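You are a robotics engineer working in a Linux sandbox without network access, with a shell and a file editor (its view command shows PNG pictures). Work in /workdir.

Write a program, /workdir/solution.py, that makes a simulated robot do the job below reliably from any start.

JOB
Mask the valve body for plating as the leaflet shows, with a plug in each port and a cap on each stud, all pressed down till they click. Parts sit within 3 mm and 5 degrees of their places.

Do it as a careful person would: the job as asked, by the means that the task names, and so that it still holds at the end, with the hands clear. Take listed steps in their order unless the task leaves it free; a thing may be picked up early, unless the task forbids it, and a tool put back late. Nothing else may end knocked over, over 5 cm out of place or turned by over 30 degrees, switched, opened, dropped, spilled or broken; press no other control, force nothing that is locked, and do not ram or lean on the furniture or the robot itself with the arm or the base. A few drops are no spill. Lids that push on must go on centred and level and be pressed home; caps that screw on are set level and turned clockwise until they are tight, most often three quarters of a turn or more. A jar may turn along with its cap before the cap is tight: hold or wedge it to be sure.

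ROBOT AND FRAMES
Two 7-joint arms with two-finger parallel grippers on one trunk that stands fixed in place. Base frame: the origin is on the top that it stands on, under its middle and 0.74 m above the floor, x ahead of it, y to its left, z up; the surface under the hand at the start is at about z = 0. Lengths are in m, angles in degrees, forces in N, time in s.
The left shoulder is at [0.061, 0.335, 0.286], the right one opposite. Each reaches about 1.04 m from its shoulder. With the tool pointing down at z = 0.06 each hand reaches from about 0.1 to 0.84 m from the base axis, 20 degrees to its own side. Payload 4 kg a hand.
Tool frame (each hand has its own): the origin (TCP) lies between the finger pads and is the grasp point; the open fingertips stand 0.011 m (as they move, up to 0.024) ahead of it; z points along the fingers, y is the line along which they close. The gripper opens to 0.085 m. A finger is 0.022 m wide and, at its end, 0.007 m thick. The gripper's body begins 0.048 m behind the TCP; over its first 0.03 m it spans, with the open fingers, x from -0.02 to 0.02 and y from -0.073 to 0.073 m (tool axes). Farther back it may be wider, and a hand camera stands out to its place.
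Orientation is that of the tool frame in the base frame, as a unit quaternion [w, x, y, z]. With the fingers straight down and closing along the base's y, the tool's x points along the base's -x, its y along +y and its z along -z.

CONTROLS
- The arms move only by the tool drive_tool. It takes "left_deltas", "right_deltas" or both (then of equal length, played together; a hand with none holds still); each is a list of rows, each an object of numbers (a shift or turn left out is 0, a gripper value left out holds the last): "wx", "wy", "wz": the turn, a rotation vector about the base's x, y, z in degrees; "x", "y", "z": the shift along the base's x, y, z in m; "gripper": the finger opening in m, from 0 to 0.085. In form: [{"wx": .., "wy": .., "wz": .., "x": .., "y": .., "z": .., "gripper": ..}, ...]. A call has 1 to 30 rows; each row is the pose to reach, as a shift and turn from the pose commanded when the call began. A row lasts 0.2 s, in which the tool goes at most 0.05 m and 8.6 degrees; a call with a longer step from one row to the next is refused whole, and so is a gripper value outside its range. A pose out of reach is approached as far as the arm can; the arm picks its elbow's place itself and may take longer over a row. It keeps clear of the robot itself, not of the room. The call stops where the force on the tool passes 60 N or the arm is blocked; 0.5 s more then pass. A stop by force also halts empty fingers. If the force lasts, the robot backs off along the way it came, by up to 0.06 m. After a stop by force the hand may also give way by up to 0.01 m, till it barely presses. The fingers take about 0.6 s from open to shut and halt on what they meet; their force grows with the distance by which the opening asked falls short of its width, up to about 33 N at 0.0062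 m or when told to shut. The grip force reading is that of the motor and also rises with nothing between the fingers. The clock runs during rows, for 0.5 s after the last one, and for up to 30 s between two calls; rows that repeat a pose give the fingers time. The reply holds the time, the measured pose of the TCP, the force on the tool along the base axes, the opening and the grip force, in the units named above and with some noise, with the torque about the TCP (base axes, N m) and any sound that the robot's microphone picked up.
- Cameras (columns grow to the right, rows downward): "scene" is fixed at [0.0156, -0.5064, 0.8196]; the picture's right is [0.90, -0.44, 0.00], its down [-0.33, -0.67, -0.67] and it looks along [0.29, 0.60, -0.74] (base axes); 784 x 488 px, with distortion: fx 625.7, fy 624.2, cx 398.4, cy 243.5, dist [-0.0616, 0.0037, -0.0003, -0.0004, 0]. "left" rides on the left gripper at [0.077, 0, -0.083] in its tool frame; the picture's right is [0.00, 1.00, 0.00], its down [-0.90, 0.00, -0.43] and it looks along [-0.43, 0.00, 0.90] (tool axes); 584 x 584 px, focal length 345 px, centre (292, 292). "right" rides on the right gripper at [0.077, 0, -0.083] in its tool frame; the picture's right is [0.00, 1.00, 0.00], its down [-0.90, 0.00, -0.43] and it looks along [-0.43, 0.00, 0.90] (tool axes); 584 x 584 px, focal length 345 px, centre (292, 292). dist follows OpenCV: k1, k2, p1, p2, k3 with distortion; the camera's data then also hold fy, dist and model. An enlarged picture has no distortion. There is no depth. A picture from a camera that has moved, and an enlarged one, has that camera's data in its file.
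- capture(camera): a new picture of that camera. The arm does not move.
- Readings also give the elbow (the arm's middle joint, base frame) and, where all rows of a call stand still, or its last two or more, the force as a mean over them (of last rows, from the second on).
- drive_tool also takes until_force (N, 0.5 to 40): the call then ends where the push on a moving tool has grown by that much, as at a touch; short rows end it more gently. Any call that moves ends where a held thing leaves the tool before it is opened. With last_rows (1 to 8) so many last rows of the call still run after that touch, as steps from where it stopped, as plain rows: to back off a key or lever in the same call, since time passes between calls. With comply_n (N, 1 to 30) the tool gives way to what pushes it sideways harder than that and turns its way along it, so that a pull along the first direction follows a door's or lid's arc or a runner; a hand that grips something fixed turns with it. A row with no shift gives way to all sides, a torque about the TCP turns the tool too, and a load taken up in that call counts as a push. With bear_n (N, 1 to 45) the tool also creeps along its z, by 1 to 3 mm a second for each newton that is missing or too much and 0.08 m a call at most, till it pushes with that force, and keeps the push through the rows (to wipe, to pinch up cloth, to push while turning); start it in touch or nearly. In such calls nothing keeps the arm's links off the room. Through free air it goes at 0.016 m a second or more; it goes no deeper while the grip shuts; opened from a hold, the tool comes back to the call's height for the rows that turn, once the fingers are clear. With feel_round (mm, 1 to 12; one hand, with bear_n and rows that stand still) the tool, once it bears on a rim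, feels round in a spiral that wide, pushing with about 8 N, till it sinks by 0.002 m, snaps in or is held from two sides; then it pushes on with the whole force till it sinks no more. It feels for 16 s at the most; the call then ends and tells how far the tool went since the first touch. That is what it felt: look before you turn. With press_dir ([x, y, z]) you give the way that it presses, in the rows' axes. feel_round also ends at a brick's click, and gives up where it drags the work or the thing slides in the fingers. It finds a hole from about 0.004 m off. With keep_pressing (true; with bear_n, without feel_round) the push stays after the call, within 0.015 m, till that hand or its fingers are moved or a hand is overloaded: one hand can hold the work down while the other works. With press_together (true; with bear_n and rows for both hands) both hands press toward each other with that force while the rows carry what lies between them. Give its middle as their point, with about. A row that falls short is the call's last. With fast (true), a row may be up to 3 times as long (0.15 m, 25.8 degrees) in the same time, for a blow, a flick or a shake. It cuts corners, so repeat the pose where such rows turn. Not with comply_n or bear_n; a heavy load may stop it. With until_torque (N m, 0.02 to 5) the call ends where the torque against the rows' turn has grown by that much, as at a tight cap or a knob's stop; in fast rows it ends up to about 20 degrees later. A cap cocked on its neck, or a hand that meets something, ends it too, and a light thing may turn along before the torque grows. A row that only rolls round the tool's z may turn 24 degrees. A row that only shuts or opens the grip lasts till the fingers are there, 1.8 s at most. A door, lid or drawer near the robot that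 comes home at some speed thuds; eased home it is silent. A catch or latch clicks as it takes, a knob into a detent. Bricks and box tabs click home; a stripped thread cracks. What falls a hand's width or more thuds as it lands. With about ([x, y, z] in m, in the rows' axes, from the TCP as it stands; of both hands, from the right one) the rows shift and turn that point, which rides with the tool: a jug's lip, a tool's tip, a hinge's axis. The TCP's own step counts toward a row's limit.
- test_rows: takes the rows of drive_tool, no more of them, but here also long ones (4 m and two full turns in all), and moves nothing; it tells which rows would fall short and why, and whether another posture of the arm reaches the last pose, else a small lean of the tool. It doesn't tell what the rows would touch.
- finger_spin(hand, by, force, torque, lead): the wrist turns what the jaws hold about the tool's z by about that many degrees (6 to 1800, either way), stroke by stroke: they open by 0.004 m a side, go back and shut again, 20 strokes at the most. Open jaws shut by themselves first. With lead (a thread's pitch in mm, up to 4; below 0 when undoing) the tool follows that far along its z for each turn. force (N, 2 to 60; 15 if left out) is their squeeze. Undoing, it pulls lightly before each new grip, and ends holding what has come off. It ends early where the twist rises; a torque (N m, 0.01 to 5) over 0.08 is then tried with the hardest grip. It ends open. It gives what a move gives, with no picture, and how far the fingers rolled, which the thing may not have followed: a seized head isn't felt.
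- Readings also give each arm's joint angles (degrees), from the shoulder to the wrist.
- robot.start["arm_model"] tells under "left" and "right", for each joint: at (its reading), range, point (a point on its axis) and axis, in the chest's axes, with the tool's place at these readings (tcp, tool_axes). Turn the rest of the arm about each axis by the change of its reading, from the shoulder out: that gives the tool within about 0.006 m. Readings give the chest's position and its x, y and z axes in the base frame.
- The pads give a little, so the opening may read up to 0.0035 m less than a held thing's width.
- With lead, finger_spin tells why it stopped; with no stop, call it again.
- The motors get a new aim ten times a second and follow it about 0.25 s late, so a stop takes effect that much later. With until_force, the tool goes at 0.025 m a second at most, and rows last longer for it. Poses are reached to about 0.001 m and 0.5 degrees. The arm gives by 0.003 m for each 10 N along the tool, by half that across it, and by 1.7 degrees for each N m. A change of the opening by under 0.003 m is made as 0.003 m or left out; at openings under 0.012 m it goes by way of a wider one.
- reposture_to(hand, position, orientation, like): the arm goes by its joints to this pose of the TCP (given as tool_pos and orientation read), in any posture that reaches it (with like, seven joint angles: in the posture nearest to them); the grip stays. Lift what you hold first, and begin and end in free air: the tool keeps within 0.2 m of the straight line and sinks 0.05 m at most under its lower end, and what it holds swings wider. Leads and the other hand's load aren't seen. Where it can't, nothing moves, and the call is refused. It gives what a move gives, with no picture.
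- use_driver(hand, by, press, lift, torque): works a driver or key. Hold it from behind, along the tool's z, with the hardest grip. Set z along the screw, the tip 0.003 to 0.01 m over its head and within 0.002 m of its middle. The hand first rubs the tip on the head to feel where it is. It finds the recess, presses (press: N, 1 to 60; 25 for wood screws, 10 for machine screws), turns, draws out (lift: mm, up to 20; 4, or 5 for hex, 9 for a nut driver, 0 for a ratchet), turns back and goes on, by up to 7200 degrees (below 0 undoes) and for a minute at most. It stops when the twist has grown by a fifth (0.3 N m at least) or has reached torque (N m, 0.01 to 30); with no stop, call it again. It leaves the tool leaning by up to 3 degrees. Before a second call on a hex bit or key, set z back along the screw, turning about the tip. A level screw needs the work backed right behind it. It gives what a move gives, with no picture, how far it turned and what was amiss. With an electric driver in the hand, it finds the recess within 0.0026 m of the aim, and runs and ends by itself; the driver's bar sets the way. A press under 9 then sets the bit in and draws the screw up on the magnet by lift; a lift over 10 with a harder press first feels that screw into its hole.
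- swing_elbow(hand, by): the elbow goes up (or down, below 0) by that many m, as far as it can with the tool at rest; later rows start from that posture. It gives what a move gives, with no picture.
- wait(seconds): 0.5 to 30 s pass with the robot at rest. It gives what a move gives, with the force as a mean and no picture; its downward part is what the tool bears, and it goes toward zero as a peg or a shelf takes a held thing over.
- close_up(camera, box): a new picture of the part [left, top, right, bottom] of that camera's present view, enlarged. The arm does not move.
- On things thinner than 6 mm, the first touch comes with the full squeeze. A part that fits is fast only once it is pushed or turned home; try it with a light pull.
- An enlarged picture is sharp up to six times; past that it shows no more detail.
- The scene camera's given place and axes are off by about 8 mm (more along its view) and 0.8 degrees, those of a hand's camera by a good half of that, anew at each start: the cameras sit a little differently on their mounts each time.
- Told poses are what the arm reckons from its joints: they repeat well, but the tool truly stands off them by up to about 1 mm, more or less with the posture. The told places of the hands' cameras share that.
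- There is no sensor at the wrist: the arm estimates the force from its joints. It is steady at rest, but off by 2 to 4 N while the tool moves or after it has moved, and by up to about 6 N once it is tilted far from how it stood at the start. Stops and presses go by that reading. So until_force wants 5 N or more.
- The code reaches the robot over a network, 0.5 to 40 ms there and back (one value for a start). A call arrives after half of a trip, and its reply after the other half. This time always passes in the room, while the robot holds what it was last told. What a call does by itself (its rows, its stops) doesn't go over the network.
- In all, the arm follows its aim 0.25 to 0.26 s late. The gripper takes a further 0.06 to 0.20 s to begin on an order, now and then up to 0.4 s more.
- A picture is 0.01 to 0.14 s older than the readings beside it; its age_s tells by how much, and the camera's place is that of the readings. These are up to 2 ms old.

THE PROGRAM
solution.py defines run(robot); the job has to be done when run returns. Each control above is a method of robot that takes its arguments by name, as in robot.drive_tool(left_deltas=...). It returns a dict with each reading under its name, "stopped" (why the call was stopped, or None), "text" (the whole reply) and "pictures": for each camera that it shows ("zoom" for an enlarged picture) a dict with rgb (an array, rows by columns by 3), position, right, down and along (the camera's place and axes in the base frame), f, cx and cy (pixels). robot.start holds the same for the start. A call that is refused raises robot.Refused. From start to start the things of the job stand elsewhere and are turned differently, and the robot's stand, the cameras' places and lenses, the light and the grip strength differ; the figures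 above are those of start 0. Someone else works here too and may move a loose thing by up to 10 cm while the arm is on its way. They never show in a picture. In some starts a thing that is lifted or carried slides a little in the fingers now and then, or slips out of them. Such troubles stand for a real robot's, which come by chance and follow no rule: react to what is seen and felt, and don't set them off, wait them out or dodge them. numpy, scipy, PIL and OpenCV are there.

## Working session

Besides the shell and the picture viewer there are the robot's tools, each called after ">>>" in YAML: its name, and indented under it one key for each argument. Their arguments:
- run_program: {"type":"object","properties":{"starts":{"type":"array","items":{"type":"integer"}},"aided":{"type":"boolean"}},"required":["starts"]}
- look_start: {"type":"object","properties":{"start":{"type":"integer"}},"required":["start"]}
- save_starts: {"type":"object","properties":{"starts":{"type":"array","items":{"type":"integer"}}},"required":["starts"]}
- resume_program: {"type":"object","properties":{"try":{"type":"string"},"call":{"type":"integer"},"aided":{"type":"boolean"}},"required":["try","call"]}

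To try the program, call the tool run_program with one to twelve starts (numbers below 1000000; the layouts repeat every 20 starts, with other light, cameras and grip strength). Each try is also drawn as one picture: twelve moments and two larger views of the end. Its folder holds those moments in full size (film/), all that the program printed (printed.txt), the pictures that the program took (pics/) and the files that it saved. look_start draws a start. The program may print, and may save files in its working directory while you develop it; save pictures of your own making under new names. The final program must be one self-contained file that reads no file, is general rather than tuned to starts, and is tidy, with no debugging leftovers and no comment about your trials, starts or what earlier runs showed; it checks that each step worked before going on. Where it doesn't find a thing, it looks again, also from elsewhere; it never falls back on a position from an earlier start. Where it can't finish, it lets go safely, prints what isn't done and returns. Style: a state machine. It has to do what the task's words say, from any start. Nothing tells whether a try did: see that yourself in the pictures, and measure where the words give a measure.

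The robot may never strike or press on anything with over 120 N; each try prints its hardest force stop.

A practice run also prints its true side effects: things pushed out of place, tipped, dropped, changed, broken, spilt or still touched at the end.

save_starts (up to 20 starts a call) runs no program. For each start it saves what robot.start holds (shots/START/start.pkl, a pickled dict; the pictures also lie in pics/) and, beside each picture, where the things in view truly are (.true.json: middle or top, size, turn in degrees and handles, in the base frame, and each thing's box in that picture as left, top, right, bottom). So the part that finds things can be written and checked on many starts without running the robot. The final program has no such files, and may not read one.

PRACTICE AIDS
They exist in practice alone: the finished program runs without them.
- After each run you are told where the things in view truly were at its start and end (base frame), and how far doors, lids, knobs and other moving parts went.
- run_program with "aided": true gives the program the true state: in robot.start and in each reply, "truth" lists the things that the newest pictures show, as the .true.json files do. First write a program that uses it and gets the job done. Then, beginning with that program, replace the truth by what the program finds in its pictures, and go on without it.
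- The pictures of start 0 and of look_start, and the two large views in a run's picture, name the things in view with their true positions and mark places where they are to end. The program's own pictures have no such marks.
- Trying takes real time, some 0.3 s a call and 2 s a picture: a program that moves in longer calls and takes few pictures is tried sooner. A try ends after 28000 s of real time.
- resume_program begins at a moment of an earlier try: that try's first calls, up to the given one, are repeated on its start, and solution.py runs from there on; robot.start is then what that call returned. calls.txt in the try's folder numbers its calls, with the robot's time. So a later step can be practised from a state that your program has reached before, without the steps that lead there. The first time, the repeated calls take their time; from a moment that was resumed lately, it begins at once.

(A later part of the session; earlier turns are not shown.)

```bash
cd /workdir && cat dev/build.sh && wc -l dev/src/*.py
```

```text
#!/bin/bash
cd /workdir; cat dev/src/*.py > solution.py
[ "$1" = dev ] && cat dev/harness.py >> solution.py
[ -n "$2" ] && cat $2 >> solution.py
python3 -m py_compile solution.py && rm -rf __pycache__
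  304 dev/src/a_base.py
  401 dev/src/b_vision.py
  133 dev/src/c_room.py
  187 dev/src/d_hands.py
  180 dev/src/e_plan.py
  497 dev/src/f_job.py
 1702 total
```

```bash
cd /workdir && cat dev/src/a_base.py dev/src/c_room.py
```

```text
"""Masks the valve body: large plugs, small plugs, then caps, as the leaflet lists them.

The parts lie on their sides. One hand picks a part up by its front end and offers it to the
other, which takes it from behind, along its axis, and presses it straight down till it clicks.
Both hand cameras are first calibrated on the valve body's ports. Lengths are in m, angles in
degrees, forces in N.
"""
from dataclasses import dataclass, replace
from enum import Enum, auto
from functools import lru_cache
from itertools import product

import cv2
import numpy as np
from scipy.ndimage import gaussian_filter1d, map_coordinates
from scipy.optimize import least_squares
from scipy.spatial import cKDTree
from scipy.spatial.transform import Rotation

MM = 0.001
UP = np.array([0.0, 0.0, 1.0])
DOWN = np.diag([-1.0, 1.0, -1.0])


# ---------------------------------------------------------------- geometry

def unit(vector):
    vector = np.asarray(vector, float)
    return vector / np.linalg.norm(vector)


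def turn(rotation_vector):
    return Rotation.from_rotvec(rotation_vector, degrees=True).as_matrix()


def frame(z, x):
    """Axes with this z, and x as near to the given one as may be."""
    z = unit(z)
    x = unit(np.asarray(x, float) - z * np.dot(x, z))
    return np.c_[x, np.cross(z, x), z]


def frame_round(z):
    return frame(z, np.eye(3)[np.argmin(np.abs(z))])


def heading(angle):
    return np.array([np.cos(np.radians(angle)), np.sin(np.radians(angle)), 0.0])


def bearing(vector):
    return np.degrees(np.arctan2(vector[1], vector[0]))


def angle_between(a, b):
    return np.degrees(np.arccos(np.clip(unit(a) @ unit(b), -1, 1)))


def nearest_turn(angle, to):
    return to + (angle - to + 180) % 360 - 180


def apart(a, b):
    """The distance between two points as seen from above."""
    return np.linalg.norm(a[:2] - b[:2])


def circle(count):
    angles = np.linspace(0, 2 * np.pi, count, endpoint=False)
    return np.c_[np.cos(angles), np.sin(angles), np.zeros(count)]


def soften(errors, scale):
    """Residuals whose squares add up to a Cauchy loss, so that outliers hardly count."""
    return np.sign(errors) * np.sqrt(np.log1p((errors / scale) ** 2))


@dataclass
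class Pose:
    at: np.ndarray
    axes: np.ndarray

    def outward(self, points):
        return self.at + np.asarray(points) @ self.axes.T

    def inward(self, points):
        return (np.asarray(points) - self.at) @ self.axes

    def __matmul__(self, other):
        return Pose(self.outward(other.at), self.axes @ other.axes)

    def inverse(self):
        return Pose(-self.at @ self.axes, self.axes.T)

    def shifted(self, shift):
        return Pose(self.at + shift, self.axes)

    def backed(self, distance):
        return self.shifted(-distance * self.axes[:, 2])

    def raised(self, height):
        return self.shifted(height * UP)

    def is_near(self, other, distance, angle):
        return (np.linalg.norm(self.at - other.at) < distance
                and np.trace(self.axes.T @ other.axes) > 1 + 2 * np.cos(np.radians(angle)))


def flat_pose(x, y, yaw, z=0.0):
    return Pose(np.array([x, y, z]), turn(yaw * UP))


@dataclass
class Solid:
    """A box with three half sizes, or a cylinder along z with its radius and half length."""
    pose: Pose
    half: np.ndarray

    def distance(self, points):
        local = np.abs(self.pose.inward(points))
        if len(self.half) == 2:
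            local = np.stack([np.hypot(local[..., 0], local[..., 1]), local[..., 2]], axis=-1)
        excess = local - self.half
        return np.linalg.norm(np.maximum(excess, 0), axis=-1) + np.minimum(excess.max(axis=-1), 0)

    def surface(self, spacing):
        if len(self.half) == 2:
            rings = product(np.linspace(-1, 1, int(2 * self.half[1] / spacing) + 2), circle(16))
            return self.pose.outward([self.half[1] * along * UP + self.half[0] * out for along, out in rings])
        grid = np.array(list(product(*[np.linspace(-1, 1, int(2 * half / spacing) + 2) for half in self.half])))
        return self.pose.outward(grid[np.abs(grid).max(axis=1) == 1] * self.half)

    def moved(self, by):
        return Solid(by @ self.pose, self.half)


def box(one_corner, other_corner):
    corners = np.array([one_corner, other_corner], float)
    return Solid(Pose(corners.mean(axis=0), np.eye(3)), np.ptp(corners, axis=0) / 2)


def rod(start, end, radius):
    start, end = np.asarray(start, float), np.asarray(end, float)
    return Solid(Pose((start + end) / 2, frame_round(end - start)), np.array([radius, np.linalg.norm(end - start) / 2]))


# ---------------------------------------------------------------- the gripper

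PAD_HALF_WIDTH, PAD_THICKNESS, FULL_OPENING = 11 * MM, 7.5 * MM, 85 * MM


def tip_ahead(width):
    """How far the fingertips stand ahead of the TCP at this opening."""
    return np.sqrt(0.0575 ** 2 - (width / 2 - 0.0057) ** 2) - 0.033


def finger_solids(width, side):
    """The pad, its carrier and the links of one finger, in the tool frame."""
    root = np.array([0, side * width / 2, tip_ahead(width)])
    return [box(root + np.array([-x, side * inner, -front]) * MM, root + np.array([x, side * outer, -back]) * MM)
            for x, inner, outer, front, back in [(11, 0, 7.5, 0, 37.5), (7.5, 7.5, 14, 6, 37.5),
                                                 (14, 4, 22, 34, 44), (19.5, 6, 31, 44, 64)]]


# The knuckles, the boxes on either side of the palm (one holds the camera) and the wrist.
HAND_SOLIDS = [box((-0.02, -0.07, -0.048), (0.02, 0.07, -0.1)), box((-0.06, -0.02, -0.083), (0, 0.02, -0.135)),
               box((0, -0.025, -0.068), (0.1, 0.025, -0.12)), box((0, -0.045, -0.12), (0.08, 0.045, -0.17)),
               rod((0, 0, -0.075), (0, 0, -0.15), 0.04), rod((0, 0, -0.15), (0, 0, -0.36), 0.048)]


@lru_cache(maxsize=None)
def gripper_points(millimetres):
    """Points on the gripper at this opening, and the margin that each of them should keep."""
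    groups = [(solid.surface(15 * MM), 10 * MM) for solid in HAND_SOLIDS]
    for side in (-1, 1):
        solids = finger_solids(millimetres * MM, side)
        groups += [(solid.surface(4 * MM), 1.5 * MM) for solid in solids[:2]]
        groups += [(solid.surface(7 * MM), 3 * MM) for solid in solids[2:]]
    return (np.vstack([points for points, _ in groups]),
            np.concatenate([np.full(len(points), margin) for points, margin in groups]))


def kept_margin(tool, width, solids):
    """The least share of its margin that a point of the gripper keeps from the solids."""
    points, margins = gripper_points(round(width / MM))
    points = tool.outward(points)
    return min((solid.distance(points) / margins).min() for solid in solids)


def is_clear(tool, width, solids, spare=0.0):
    """Whether the gripper keeps its margins from the solids, with so much to spare."""
    points, margins = gripper_points(round(width / MM))
    points = tool.outward(points)
    return all((solid.distance(points) - margins).min() > spare for solid in solids)


# ---------------------------------------------------------------- the things of the job

class Kind:
    """A turned part. Its z axis runs from the front end, which goes in first, to the back.

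    All is given in mm from the front end. pieces: its convex stretches, as (place, radius);
    waists: where it may be pinched, the best first; rest: the height of the front end and the
    slope of the axis when it lies on its side; back_grip: where the pressing fingers end; sunk: how
    far it ends under the valve's top; stroke: how far it goes in.
    """

    def __init__(self, name, colour, pieces, waists, rest, back_grip, sunk, stroke):
        self.name, self.colour = name, colour
        self.profile = [np.array(piece) * MM for piece in pieces]
        self.pieces = [np.vstack([radius * circle(32) + along * UP for along, radius in piece])
                       for piece in self.profile]
        self.length, self.radius = np.vstack(self.profile).max(axis=0)
        self.back_width = 2 * self.profile[-1][:, 1].max()
        self.waists = [(along * MM, 2 * np.interp(along * MM, *np.vstack(self.profile).T)) for along in waists]
        self.rest_height, self.rest_slope = rest[0] * MM, rest[1]
        self.back_grip, self.sunk, self.stroke = back_grip * MM, sunk * MM, stroke * MM


HANDLE = [(17, 5.85), (40, 5.85), (41, 5.0)]
LARGE_PLUG = Kind("large plug", "red", [[(0, 6.1), (7, 7.7), (14, 7.7)], [(14, 11.5), (17, 11.5)], HANDLE],
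                  waists=(15.5, 33, 7), rest=(15.1, -13.3), back_grip=23, sunk=14, stroke=14)
SMALL_PLUG = Kind("small plug", "blue", [[(0, 3.6), (7, 5.2), (14, 5.2)], [(14, 9.0), (17, 9.0)], HANDLE],
                  waists=(15.5, 33, 7), rest=(11.2, -7.5), back_grip=23, sunk=14, stroke=14)
CAP = Kind("cap", "yellow", [[(0, 8.5), (26, 8.5), (27.4, 7.9), (28, 6.5)]],
           waists=(2, 14, 24), rest=(8.5, 0), back_grip=15, sunk=0, stroke=22)
KINDS = (LARGE_PLUG, SMALL_PLUG, CAP)

VALVE_HALF = np.array([75, 42]) * MM
VALVE_TOP, STUD_RADIUS = 42 * MM, 5 * MM
PORT_RADIUS = {LARGE_PLUG: 8 * MM, SMALL_PLUG: 5.5 * MM}
PORT_CHAMFER = 1 * MM
SITES = [(kind, np.array([x, y, 0]) * MM) for kind, x, y in [
    (LARGE_PLUG, 18, 21), (LARGE_PLUG, -18, -21), (SMALL_PLUG, -54, 21), (SMALL_PLUG, 18, -21),
    (CAP, -54, -21), (CAP, 54, 21), (CAP, 54, -21)]]
PORT_PLACES = np.array([place for kind, place in SITES if kind is not CAP])


@dataclass
class Part:
    """match tells how well it fitted the pictures; squash is what a grip leaves of its width along y."""
    kind: Kind
    pose: Pose
    match: float = 0.0
    squash: float = 1.0

    @property
    def axis(self):
        return self.pose.axes[:, 2]

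    @property
    def middle(self):
        return self.pose.outward(self.kind.length / 2 * UP)

    @property
    def slope(self):
        return np.degrees(np.arcsin(np.clip(self.axis[2], -1, 1)))

    @property
    def stands(self):
        return abs(self.slope) > 75

    @property
    def pieces(self):
        return [self.pose.outward(piece * [1, self.squash, 1]) for piece in self.kind.pieces]

    @property
    def lowest(self):
        return np.vstack(self.pieces)[:, 2].min()

    @property
    def solids(self):
        return [rod(piece[0, 0] * UP, piece[-1, 0] * UP, piece[:, 1].max()).moved(self.pose)
                for piece in self.kind.profile]

    def moved(self, by):
        return replace(self, pose=by @ self.pose)

    def shifted(self, shift):
        return replace(self, pose=self.pose.shifted(shift))

    def turned_round(self):
        return replace(self, pose=Pose(self.pose.outward(self.kind.length * UP), self.pose.axes @ DOWN))

    def squashed(self, direction, squash):
        axes = frame(self.axis, np.cross(direction, self.axis))
        return replace(self, pose=Pose(self.pose.at, axes), squash=min(squash, 1.0))


def lying_part(kind, middle, direction, floor):
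    slope = np.radians(kind.rest_slope)
    axis = heading(direction) * np.cos(slope) + UP * np.sin(slope)
    front = np.r_[(middle - axis * kind.length / 2)[:2], floor + kind.rest_height]
    return Part(kind, Pose(front, frame_round(axis)))


def standing_part(kind, middle, floor):
    return Part(kind, Pose(np.r_[middle[:2], floor], np.eye(3)))


def seated_part(valve, site):
    kind, place = SITES[site]
    return Part(kind, Pose(valve.outward(place) - kind.sunk * UP, np.eye(3)))


# ---------------------------------------------------------------- the room

# The mast's foot, bracket, plate and pole, and the columns of the arms.
MAST = [rod((0, 0, 0), (0, 0, 0.045), 0.049), box((-0.04, -0.032, 0), (0.04, 0.032, 0.09)),
        box((-0.1, -0.028, 0.085), (0.076, 0.028, 0.112)), rod((-0.022, 0, 0.085), (-0.2, 0, 0.7), 0.02)]
COLUMNS = [rod((0.06, y, 0), (0.06, y, 0.75), 0.05) for y in (0.33, -0.33)]
TABLE_MIDDLE = np.array([0.27, 0.0, 0.0])
LEAFLET_WIDTH, LEAFLET_LEAN, LEAFLET_TO_WALL = 0.42, 28, 0.17
LEAST_BOARD_HEIGHT, BOARD_HEIGHT, TRAY_HEIGHT, TRAY_LEAST_WIDTH = 14 * MM, 24 * MM, 38 * MM, 80 * MM
PEG_PITCH, PEG_RADIUS = 44 * MM, 4.5 * MM


def leaflet_solid(foot, right, left):
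    """A slab that leans back from its foot, with these ends."""
    return box((0, right, 0), (0.2, left, 0.31)).moved(foot @ Pose(np.zeros(3), turn([0, LEAFLET_LEAN, 0])))


def find_leaflet(views):
    """The leaflet from its foot, the nearest long and crisp step from the table up to white, or None."""
    corner, shape, window = np.array([0.3, -0.48]), (300, 960), int(LEAFLET_WIDTH / MM)
    steps = np.zeros(shape, np.float32)
    for view in views:
        brightness, shown = level_map(view, view.brightness, 0.0, corner, shape)
        saturation, _ = level_map(view, view.hsv[..., 1], 0.0, corner, shape)
        plain = 1 - grown(np.uint8((saturation > 0.25) | ~shown), 4)
        rise = gaussian_filter1d(brightness, 1.5, axis=0, order=1)
        crisp = np.minimum(rise, rise - gaussian_filter1d(rise, 5, axis=0))
        steps = np.maximum(steps, np.clip(crisp / 0.015 - 0.5, 0, 1) * plain)
    best = (0.0, None)
    for slope in np.linspace(-0.35, 0.35, 141):
        shear = np.float32([[1, 0, 0], [slope, 1, -slope * shape[1] / 2]])
        straight = cv2.warpAffine(steps, shear, shape[::-1], flags=cv2.INTER_LINEAR | cv2.WARP_INVERSE_MAP)
        for row, scores in enumerate(cv2.blur(straight, (window, 1), borderType=cv2.BORDER_CONSTANT)):
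            merit = scores.max() + 1 - row / shape[0]
            if scores.max() > 0.35 and merit > best[0]:
                middles = corner[1] + np.flatnonzero(scores > scores.max() - 0.02) * MM
                foot = flat_pose(corner[0] + row * MM, 0, -np.degrees(np.arctan(slope)))
                best = merit, leaflet_solid(foot, middles[0] - LEAFLET_WIDTH / 2, middles[-1] + LEAFLET_WIDTH / 2)
    return best[1]


def find_rectifier(views):
    """Boxes round the rectifier's case and base and all to their right, from the case's near corner."""
    cases = [np.float32(view.on_level(border, 0.0)[:, :2])
             for view in views for border in borders(view.mask("steel blue") * (view.hidden == 0))]
    cases = [case for case in cases if cv2.contourArea(case) > 0.06 ** 2 and np.all(case * [1, -1] > [0.3, 0.15])]
    if not cases:
        return []
    case = max(cases, key=cv2.contourArea)
    return [box((case[:, 0].min() - more, case[:, 1].max() + more, 0), (0.8, -1.2, height))
            for more, height in [(0.008, 0.16), (0.022, 0.015)]]


class Room:
    """What is known of the things on the table, and which sites of the valve body are masked."""

    def __init__(self):
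        self.leaflet, self.rectifier, self.valve, self.filled = None, [], None, set()
        self.valve_in_doubt = True

    def seated_parts(self):
        return [seated_part(self.valve, site) for site in self.filled]

    def backdrop(self):
        """The leaflet, the next bench place's leaflet to its left, the wall and the rectifier."""
        if self.leaflet is None:
            return []
        foot = self.leaflet.pose.outward(self.leaflet.half * [-1, 0, -1])[0]
        return [self.leaflet, leaflet_solid(flat_pose(foot, 0, 0), 0.42, 1.2),
                box((foot + LEAFLET_TO_WALL, -1.2, 0), (0.8, 1.2, 0.5)), *self.rectifier]

    def solids(self):
        solids = MAST + COLUMNS + self.backdrop()
        if self.valve is not None:
            studs = [rod(place, place + CAP.stroke * UP, STUD_RADIUS) for kind, place in SITES if kind is CAP]
            solids += [solid.moved(self.valve) for solid in [box((*-VALVE_HALF, -VALVE_TOP), (*VALVE_HALF, 0))] + studs]
            solids += [solid for part in self.seated_parts() for solid in part.solids]
        return solids

    def hide_fixtures(self, view):
        view.hidden |= view.silhouette([solid.surface(0.05) for solid in MAST + self.backdrop()])

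    def spot_valve(self, view):
        """Tells whether a view shows the valve body, and follows it if it has moved.

        A sighting far from its place counts only if that place is in the view too, or in doubt.
        """
        seen = search_valve(view)
        if seen is None or not (self.valve_in_doubt or apart(seen.at, self.valve.at) < 0.03
                                or view.shows(self.valve.outward(PORT_PLACES)).all()):
            return False
        if self.valve is None or not seen.is_near(self.valve, 3 * MM, 4):
            self.valve = seen
        self.valve_in_doubt = False
        return True

    def measure_valve(self, view, filled):
        """Takes the valve body's exact pose from a near view; tells whether three ports fitted."""
        valve, matches = fit_valve(view, self.valve, filled)
        if np.sum(matches > 0.45) >= 3:
            self.valve = valve
        return np.sum(matches > 0.45) >= 3

    def loose_patches(self, view, colour, height, *parts):
        """The patches of a colour in a view from above, but for the seated parts and the given ones."""
        known = view.silhouette([piece for part in [*self.seated_parts(), *parts] for piece in part.pieces])
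        return patches(view, view.mask(colour) * (grown(known, 3) + view.hidden == 0), height)

    def spots(self, view, kind):
        """Where a view from above shows something that may be a loose part of this kind."""
        trays = [board for board in self.loose_patches(view, "wood", TRAY_HEIGHT)
                 if 2 * board.half[1] > TRAY_LEAST_WIDTH]
        return [patch.pose.at for patch in self.loose_patches(view, kind.colour, 2 * kind.rest_height)
                if 7 * MM < patch.half[0] < 48 * MM and 4 * MM < patch.half[1] < 28 * MM
                and all(tray.distance(patch.pose.at) > 0 for tray in trays)]

    def boards(self, view, part):
        """The wooden things in a view from above. A part that rests on one shows how high it is."""
        solids, points = [], np.vstack([solid.surface(3 * MM) for solid in part.solids])
        for board in self.loose_patches(view, "wood", BOARD_HEIGHT, part):
            (length, width, _), base = board.half, board.pose.raised(-BOARD_HEIGHT / 2)
            over = np.all(np.abs(base.inward(points)[:, :2]) < board.half[:2] - 3 * MM, axis=1)
            height = max(LEAST_BOARD_HEIGHT, points[over, 2].min(initial=BOARD_HEIGHT))
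            if 2 * width > TRAY_LEAST_WIDTH:
                height = TRAY_HEIGHT
            solids.append(box((-length, -width, 0), (length, width, height)).moved(base))
            solids += [rod((x, 0, 0), (x, 0, BOARD_HEIGHT), PEG_RADIUS).moved(base) for x in (-PEG_PITCH, 0, PEG_PITCH)]
        return solids

    def other_parts(self, view, part):
        return [patch for kind in KINDS for patch in self.loose_patches(view, kind.colour, 2 * kind.radius, part)]
```

```bash
cd /workdir && cat dev/src/b_vision.py
```

```text
# ---------------------------------------------------------------- pictures

CAMERA_MOUNT = Pose(np.array([0.077, 0.0, -0.083]), frame([-0.429, 0, 0.9033], [0, 1, 0]))
PICTURE_SIZE, FOCAL_LENGTH = 584, 345.2
# Hue range, least saturation, and a mix of red, green and blue that is zero on greys.
COLOURS = {"red": (-20, 14, 0.42, (1, -1.5, 0.5)), "blue": (205, 240, 0.42, (-0.5, -0.5, 1)),
           "yellow": (36, 62, 0.55, (-0.3, 1, -0.7)), "wood": (16, 39, 0.26, (1, 0, -1)),
           "steel blue": (185, 225, 0.2, (-1, 0, 1))}


class Camera:
    """What is known of a hand camera: its colour cast, and how it truly sits on its mount."""

    def __init__(self):
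        self.white = None
        self.offset = Pose(np.zeros(3), np.eye(3))


class View:
    """A picture with the camera's place. The camera's axes are right, down and along."""

    def __init__(self, picture, camera, tcp):
        self.camera = camera
        self.told = Pose(tcp, frame(picture["along"], picture["right"]) @ CAMERA_MOUNT.axes.T) @ CAMERA_MOUNT
        self.focal, self.centre = picture["f"], np.array([picture["cx"], picture["cy"]])
        rgb = picture["rgb"].astype(np.float32)
        if camera.white is None:
            camera.white = np.median(rgb[60:350, 60:520], axis=(0, 1))
        self.rgb = cv2.GaussianBlur(rgb / camera.white, (0, 0), 0.7)
        self.hsv = cv2.cvtColor(self.rgb, cv2.COLOR_RGB2HSV)
        self.brightness = np.log(self.rgb.mean(axis=2) + 0.08)
        self.hidden = np.pad(np.zeros((PICTURE_SIZE - 6,) * 2, np.uint8), 3, constant_values=1)

    @property
    def eye(self):
        return self.told @ self.camera.offset

    def project(self, points):
        local = self.eye.inward(points)
        return self.centre + self.focal * local[..., :2] / np.maximum(local[..., 2:], 1e-3)

    def on_level(self, pixels, height, eye=None):
        """Where the rays through these pixels meet a level plane."""
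        eye = eye or self.eye
        flat = (np.asarray(pixels, float) - self.centre) / self.focal
        rays = np.concatenate([flat, np.ones_like(flat[..., :1])], axis=-1) @ eye.axes.T
        return eye.at + rays * (height - eye.at[2]) / np.minimum(rays[..., 2:], -1e-3)

    def pixel_size(self, point):
        return self.eye.inward(point)[2] / self.focal

    def silhouette(self, pieces):
        canvas = np.zeros_like(self.hidden)
        for piece in pieces:
            corners = self.project(piece[self.eye.inward(piece)[:, 2] > 0.02]) - 0.5
            if len(corners):
                cv2.fillConvexPoly(canvas, cv2.convexHull(np.int32(corners * 16)), 1, shift=4)
        return canvas

    def hide_fingers(self, tool, width):
        """Marks where fingers cover or mirror what they hold; one that stands behind it does neither."""
        for side in (-1, 1):
            if side * tool.inward(self.eye.at)[1] > -0.03:
                solids = [Solid(solid.pose, solid.half + 1.2 * MM) for solid in finger_solids(width, side)]
                outer_link = box((-0.02, side * width / 2, -0.03), (0.02, side * 0.073, -0.08))
                self.hidden |= self.silhouette([solid.moved(tool).surface(1.0) for solid in solids + [outer_link]])

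    def clear_at(self, pixels):
        pixels = np.clip(pixels, 0, PICTURE_SIZE - 1).astype(int)
        return self.hidden[pixels[..., 1], pixels[..., 0]] == 0

    def shows(self, points):
        return self.clear_at(self.project(points))

    def mask(self, colour):
        low, high, least, _ = COLOURS[colour]
        hue, saturation, value = cv2.split(self.hsv)
        found = ((hue - low) % 360 < high - low) & (saturation > least) & (saturation * value > 0.07)
        return cv2.morphologyEx(found.astype(np.uint8), cv2.MORPH_OPEN, np.ones((3, 3), np.uint8))

    def sharpened(self, border, colour):
        """Moves a border's points to where the colour falls off fastest; shadows' soft borders drop out."""
        smooth = gaussian_filter1d(border, 2.0, axis=0, mode="wrap")
        tangent = np.roll(smooth, -1, axis=0) - np.roll(smooth, 1, axis=0)
        normal = tangent[:, ::-1] * [-1, 1] / (np.linalg.norm(tangent, axis=1)[:, None] + 1e-9)
        steps = np.linspace(-3.5, 3.5, 29)
        chroma = sample(self.rgb @ np.float32(COLOURS[colour][3]), smooth[:, None] + steps[:, None] * normal[:, None])
        points = smooth + normal * peak_place(-np.gradient(chroma, axis=1), steps)[:, None]
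        return points[self.clear_at(points) & (chroma[:, -1] < 0.5 * chroma.max(axis=1))]

    def outline(self, colour, near, reach):
        """The edge points of this colour's patches that come within reach of a point."""
        pixel, radius = self.project(near), reach / self.pixel_size(near)
        points = np.vstack([np.zeros((0, 2))] + [
            self.sharpened(border, colour) for border in borders(self.mask(colour))
            if np.linalg.norm(border - pixel, axis=1).min() < radius])
        return points[np.linalg.norm(points - pixel, axis=1) < radius]

    def gaps(self, pixels, pieces):
        """How many pixels each point lies outside the silhouette of these convex pieces."""
        gaps = []
        for piece in pieces:
            corners = self.project(piece)
            hull = corners[cv2.convexHull(corners.astype(np.float32), returnPoints=False)[:, 0]]
            normals = (np.roll(hull, -1, axis=0) - hull)[:, ::-1] * [1, -1]
            normals /= np.linalg.norm(normals, axis=1)[:, None] + 1e-12
            gaps.append((pixels @ normals.T - (hull * normals).sum(axis=1)).max(axis=1))
        return np.min(gaps, axis=0)

    def match(self, pixels, pieces, tolerance):
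        """The share of the pieces' silhouette along which edge points were found."""
        border = np.vstack([np.zeros((0, 2))] + borders(self.silhouette(pieces)))
        if not len(border) or not len(pixels):
            return 0.0
        distances, _ = cKDTree(pixels).query(border[self.clear_at(border)])
        found = np.sum(distances < 1.2 + tolerance / self.pixel_size(pieces[0][0]))
        return float(found / max(len(distances), 0.3 * len(border)))


def borders(mask):
    """The outer borders of a mask's patches, as pixel coordinates."""
    found, _ = cv2.findContours(mask, cv2.RETR_EXTERNAL, cv2.CHAIN_APPROX_NONE)
    return [border[:, 0] + 0.5 for border in found if len(border) >= 16]


def grown(mask, pixels):
    return cv2.dilate(mask, np.ones((2 * pixels + 1,) * 2, np.uint8))


def sample(image, pixels):
    return map_coordinates(image, [pixels[..., 1] - 0.5, pixels[..., 0] - 0.5], order=1, mode="nearest")


def peak_place(profiles, steps):
    """The middle of each row's highest peak."""
    highest = steps[profiles.argmax(axis=1)][:, None]
    weights = np.maximum(profiles - 0.6 * profiles.max(axis=1)[:, None], 0) + 1e-12
    weights *= np.abs(steps - highest) < 0.25 * np.ptp(steps)
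    return weights @ steps / weights.sum(axis=1)


def thinned(points, count):
    return points[::max(1, len(points) // count)]


# ---------------------------------------------------------------- finding parts

def fit_part(guess, views, bounds, reach=10 * MM):
    """Fits a part's silhouette to its colour's edges; bounds(part) gives further residuals."""
    kind = guess.kind
    edges = [view.outline(kind.colour, guess.middle, kind.length / 2 + reach) for view in views]
    if min(len(points) for points in edges) < 12:
        return replace(guess, match=0.0)
    used = [thinned(points, 110) for points in edges]
    half = Pose(kind.length / 2 * UP, np.eye(3))

    def placed(change):
        return replace(guess, pose=guess.pose @ half @ Pose(change[:3] * MM, turn([*change[3:], 0])) @ half.inverse())

    def residuals(change, scale):
        part = placed(change)
        pieces = part.pieces
        return np.concatenate([bounds(part)] + [
            soften(view.gaps(points, pieces) * view.pixel_size(part.middle), scale) * np.sqrt(60 / len(points))
            for view, points in zip(views, used)])

    change = np.zeros(5)
    for scale in (2 * MM, 0.3 * MM):
        change = least_squares(residuals, change, args=(scale,), method="lm", max_nfev=120, xtol=1e-4, ftol=1e-4).x
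    part = placed(change)
    return replace(part, match=np.mean([view.match(points, part.pieces, 0.4 * MM)
                                        for view, points in zip(views, edges)]))


def as_high_as(expected):
    """Bounds for a part that may have turned and moved on what it rests on."""
    return lambda part: [(part.middle[2] - expected.middle[2]) / (0.2 * MM), (part.slope - expected.slope) / 0.5]


def sloping_like(expected):
    """Loose bounds for a part at any height, which may also lean on something."""
    return lambda part: soften(np.array([part.slope - expected.slope]), 1.0)


def upright(part):
    """Bounds for a part that stands on one end."""
    return part.axis[:2] / 0.002


def gripped_like(expected):
    """Bounds for a part between the pads: it may slide and swing, but hardly along its y."""
    def bounds(part):
        shift = (part.middle - expected.middle) @ expected.pose.axes
        swing = np.degrees(part.axis @ expected.pose.axes)[:2]
        return np.r_[shift / np.array([0.8, 0.6, 1.2]) / MM, swing / [2.0, 0.5]]
    return bounds


def likeliest_lying(kind, views, spot):
    """The lying part near a spot whose shape from above best covers its colour in all views."""
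    corner, masks, best = spot[:2] - 30 * MM, [np.float32(view.mask(kind.colour)) for view in views], (-1.0, None)
    for floor in np.arange(0, 0.05, 0.007):
        coloured = np.mean([level_map(view, mask, floor + 9 * MM, corner - 25 * MM, (111, 111))[0]
                            for view, mask in zip(views, masks)], axis=0)
        for direction in range(0, 360, 15):
            stamp = np.zeros((55, 55), np.uint8)
            for piece in lying_part(kind, np.zeros(3), direction, 0).pieces:
                cv2.fillConvexPoly(stamp, cv2.convexHull(np.int32((piece[:, 1::-1] / MM + 27) * 16)), 1, shift=4)
            ring = grown(stamp, 2) - stamp
            scores = cv2.filter2D(coloured, -1, stamp / stamp.sum() - 0.4 * ring / ring.sum())[25:-25, 25:-25]
            cell = np.unravel_index(scores.argmax(), scores.shape)
            if scores[cell] > best[0]:
                best = scores[cell], lying_part(kind, np.r_[corner + np.array(cell) * MM, 0], direction, floor)
    return best[1]


def shows_bore(cap, view):
    """Whether a cap's back face, which has to be turned to the camera, has a dark middle."""
    rim, middle = (sample(view.brightness, view.project(cap.pose.outward(CAP.length * UP + radius * circle(24))))
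                   for radius in (7 * MM, 3 * MM))
    return np.percentile(rim - middle, 25) > 0.4


def faces_right_way(cap, views):
    """Whether a cap's ends are as supposed: the bore tells if it stands, else the closed end's fillet."""
    if cap.stands:
        return not shows_bore(cap, views[0]) if cap.slope > 0 else shows_bore(cap.turned_round(), views[0])

    def snugness(guess, view):
        fit = fit_part(guess, [view], sloping_like(guess))
        gaps = view.gaps(view.outline(CAP.colour, fit.middle, CAP.length), fit.pieces)
        return np.sum(1 / (1 + (gaps * view.pixel_size(fit.middle) / (0.2 * MM)) ** 2)) / max(len(gaps), 1)

    return sum(snugness(cap, view) - snugness(cap.turned_round(), view) for view in views) >= 0


def find_part(kind, from_above, aslant, spot):
    """The part near a spot, from two views: lying either way round, or standing on either end."""
    views = [from_above, aslant]
    lying = likeliest_lying(kind, views, spot)
    standing = standing_part(kind, lying.middle, lying.lowest)
    guesses = [lying, lying_part(kind, lying.middle, bearing(-lying.axis), lying.lowest),
               standing, standing.turned_round()]
    part = max((fit_part(guess, views, sloping_like(guess)) for guess in guesses), key=lambda fit: fit.match)
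    if part.stands:
        part = fit_part(part, views, upright)
    if kind is CAP and not faces_right_way(part, [from_above]):
        part = part.turned_round()
    part.match = np.mean([fit_part(part, [view], as_high_as(part)).match for view in views])
    return part.shifted(-part.lowest * UP) if part.lowest < 4 * MM else part


def patches(view, mask, height):
    """Each patch of a mask as a box of this height on the table, its x along its longer side."""
    found = []
    for border in borders(mask):
        middle, sides, angle = cv2.minAreaRect(np.float32(view.on_level(border, 12 * MM)[:, :2] / MM))
        pose = flat_pose(*np.array(middle) * MM, angle + 90 * (sides[0] < sides[1]), height / 2)
        found.append(Solid(pose, np.array([max(sides) * MM, min(sides) * MM, height]) / 2))
    return found


# ---------------------------------------------------------------- finding the valve body

def level_map(view, image, height, corner, shape):
    """The image as it would lie on a level plane, at a pixel a millimetre, x down the rows."""
    grid = np.moveaxis(np.indices(shape), 0, -1) * MM + corner
    points = np.dstack([grid, np.full(shape, height)])
    return sample(image, view.project(points)), view.shows(points)


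def disc_mean(image, outer, inner=-1.0):
    radii = np.linalg.norm(np.indices((41, 41)) - 20, axis=0)
    kernel = np.float32((radii <= outer) & (radii > inner))
    return cv2.filter2D(image, -1, kernel / kernel.sum())


def search_valve(view):
    """The valve body's rough pose from the pattern of its ports, open or plugged, or None."""
    corner, shape = np.array([0.0, -0.48]), (500, 960)
    brightness, shown = level_map(view, view.brightness, VALVE_TOP, corner, shape)
    saturation, _ = level_map(view, view.hsv[..., 1], VALVE_TOP, corner, shape)
    scores = {}
    for kind, bore in PORT_RADIUS.items():
        bore, flange = bore / MM, kind.radius / MM
        contrast = disc_mean(brightness, bore + 5, bore + 2) - disc_mean(brightness, bore - 1)
        is_open = np.tanh(contrast / 0.5) * (disc_mean(saturation, bore + 6, bore + 2) < 0.22)
        coloured, _ = level_map(view, np.float32(view.mask(kind.colour)), VALVE_TOP, corner, shape)
        plugged = disc_mean(coloured, flange) - disc_mean(coloured, flange + 5, flange + 1)
        scores[kind] = np.pad(np.sqrt(np.maximum(np.maximum(is_open, plugged), 0)) * shown, 60)
    best = (0.45, None)
    for yaw in range(0, 360, 2):
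        total = np.ones(shape, np.float32)
        for kind, place in SITES[:4]:
            row, column = np.rint(60 + (turn(yaw * UP) @ place)[:2] / MM).astype(int)
            total *= scores[kind][row:row + shape[0], column:column + shape[1]]
        cell = np.unravel_index(total.argmax(), shape)
        if total[cell] > best[0]:
            best = total[cell], flat_pose(*(corner + np.array(cell) * MM), yaw, VALVE_TOP)
    return best[1]


def port_edge(view, valve, site, reach):
    """The pixels at which a port's dark bore ends, looked for within reach of where it should."""
    kind, place = SITES[site]
    steps = np.linspace(-reach, reach, 41)
    middle, spokes = valve.outward(place) - PORT_CHAMFER * UP, circle(36)
    points = middle + spokes[:, None] * (PORT_RADIUS[kind] + steps[:, None])
    rise = np.gradient(sample(view.brightness, view.project(points)), steps / MM, axis=1)
    edge = middle + spokes * (PORT_RADIUS[kind] + peak_place(rise, steps))[:, None]
    return view.project(edge[(rise.max(axis=1) > 0.08) & view.shows(edge)])


def port_errors(view, valve, site, pixels, eye=None):
    kind, place = SITES[site]
    points = view.on_level(pixels, valve.at[2] - PORT_CHAMFER, eye)
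    return np.linalg.norm((points - valve.outward(place))[:, :2], axis=1) - PORT_RADIUS[kind]


def fit_valve(view, guess, filled):
    """Refines the valve body's pose on its open ports and seated plugs; also tells each one's match."""
    valve = guess

    def errors(pose, site, pixels):
        if site not in filled:
            return port_errors(view, pose, site, pixels)
        plug = seated_part(pose, site)
        pieces = [plug.pose.outward(piece) for piece in plug.kind.pieces[1:]]
        return view.gaps(pixels, pieces) * view.pixel_size(pose.at)

    def edge(site, reach):
        if site not in filled:
            return port_edge(view, valve, site, reach)
        pixels = view.outline(SITES[site][0].colour, seated_part(valve, site).middle + 6 * MM * UP, 24 * MM)
        return thinned(pixels[np.abs(errors(valve, site, pixels)) < 2 * reach], 40)

    for reach in (3.5 * MM, 2 * MM, 1.5 * MM):
        edges = [edge(site, reach) for site in range(4)]
        if sum(len(pixels) for pixels in edges) < 20:
            return guess, np.zeros(4)

        def residuals(change):
            pose = valve @ flat_pose(change[0] * MM, change[1] * MM, change[2])
            return soften(np.concatenate([errors(pose, *item) for item in enumerate(edges)]), reach / 6)

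        x, y, yaw = least_squares(residuals, np.zeros(3), method="lm", xtol=1e-4, ftol=1e-4).x
        valve = valve @ flat_pose(x * MM, y * MM, yaw)
    return valve, np.array([np.sum(np.abs(errors(valve, site, pixels)) < 0.7 * MM) / max(len(pixels), 36)
                            for site, pixels in enumerate(edges)])


def covered(view, valve, site):
    """The share of a seated part's silhouette that has the part's colour."""
    part = seated_part(valve, site)
    pieces = [np.maximum(piece, [-np.inf, -np.inf, valve.at[2]]) for piece in part.pieces]
    inside = (view.silhouette(pieces) > 0) & (view.hidden == 0)
    return view.mask(part.kind.colour)[inside].mean() if inside.any() else None


def stands_in_site(view, valve, site):
    """Whether a part stands upright in its site, be it pressed home or not."""
    seated = seated_part(valve, site)

    def bounds(part):
        return np.r_[part.axis[:2] / 0.02, (part.middle - seated.middle) / np.array([0.3, 0.3, 3]) / MM]

    return fit_part(seated, [view], bounds).match > 0.6


def calibrate_camera(camera, sightings):
    """Finds the camera's offset that makes its views of the open ports agree.

    sightings holds each view with the valve body's rough pose as seen in it. Returns the valve
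    body's pose and the largest typical error of a view.
    """
    views, guesses = zip(*sightings)
    start, values = guesses[-1], np.zeros(10)

    def unpack(values):
        return (Pose(values[:3] * MM, turn(values[3:6])),
                start @ flat_pose(values[6] * MM, values[7] * MM, values[8], values[9] * MM))

    def errors(values):
        offset, valve = unpack(values)
        return [np.concatenate([port_errors(view, valve, site, pixels, view.told @ offset)
                                for site, pixels in enumerate(ports)])
                for view, ports in zip(views, edges)]

    def residuals(values, scale):
        expected = np.r_[values[:3] / 5, values[3:6] / 0.5, values[9] / 0.7]
        return np.r_[0.3 * soften(np.concatenate(errors(values)), scale), expected]

    for scales in [(4 * MM, 1 * MM), (1 * MM, 0.3 * MM), (0.3 * MM,)]:
        fits = [fit_valve(view, guess, set())[0] for view, guess in zip(views, guesses)]
        edges = [[port_edge(view, fit, site, 2 * MM) for site in range(4)] for view, fit in zip(views, fits)]
        for scale in scales:
            values = least_squares(residuals, values, args=(scale,), method="lm").x
        camera.offset, valve = unpack(values)
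        guesses = [valve] * len(views)
    return valve, max(np.median(np.abs(each)) for each in errors(values))
```

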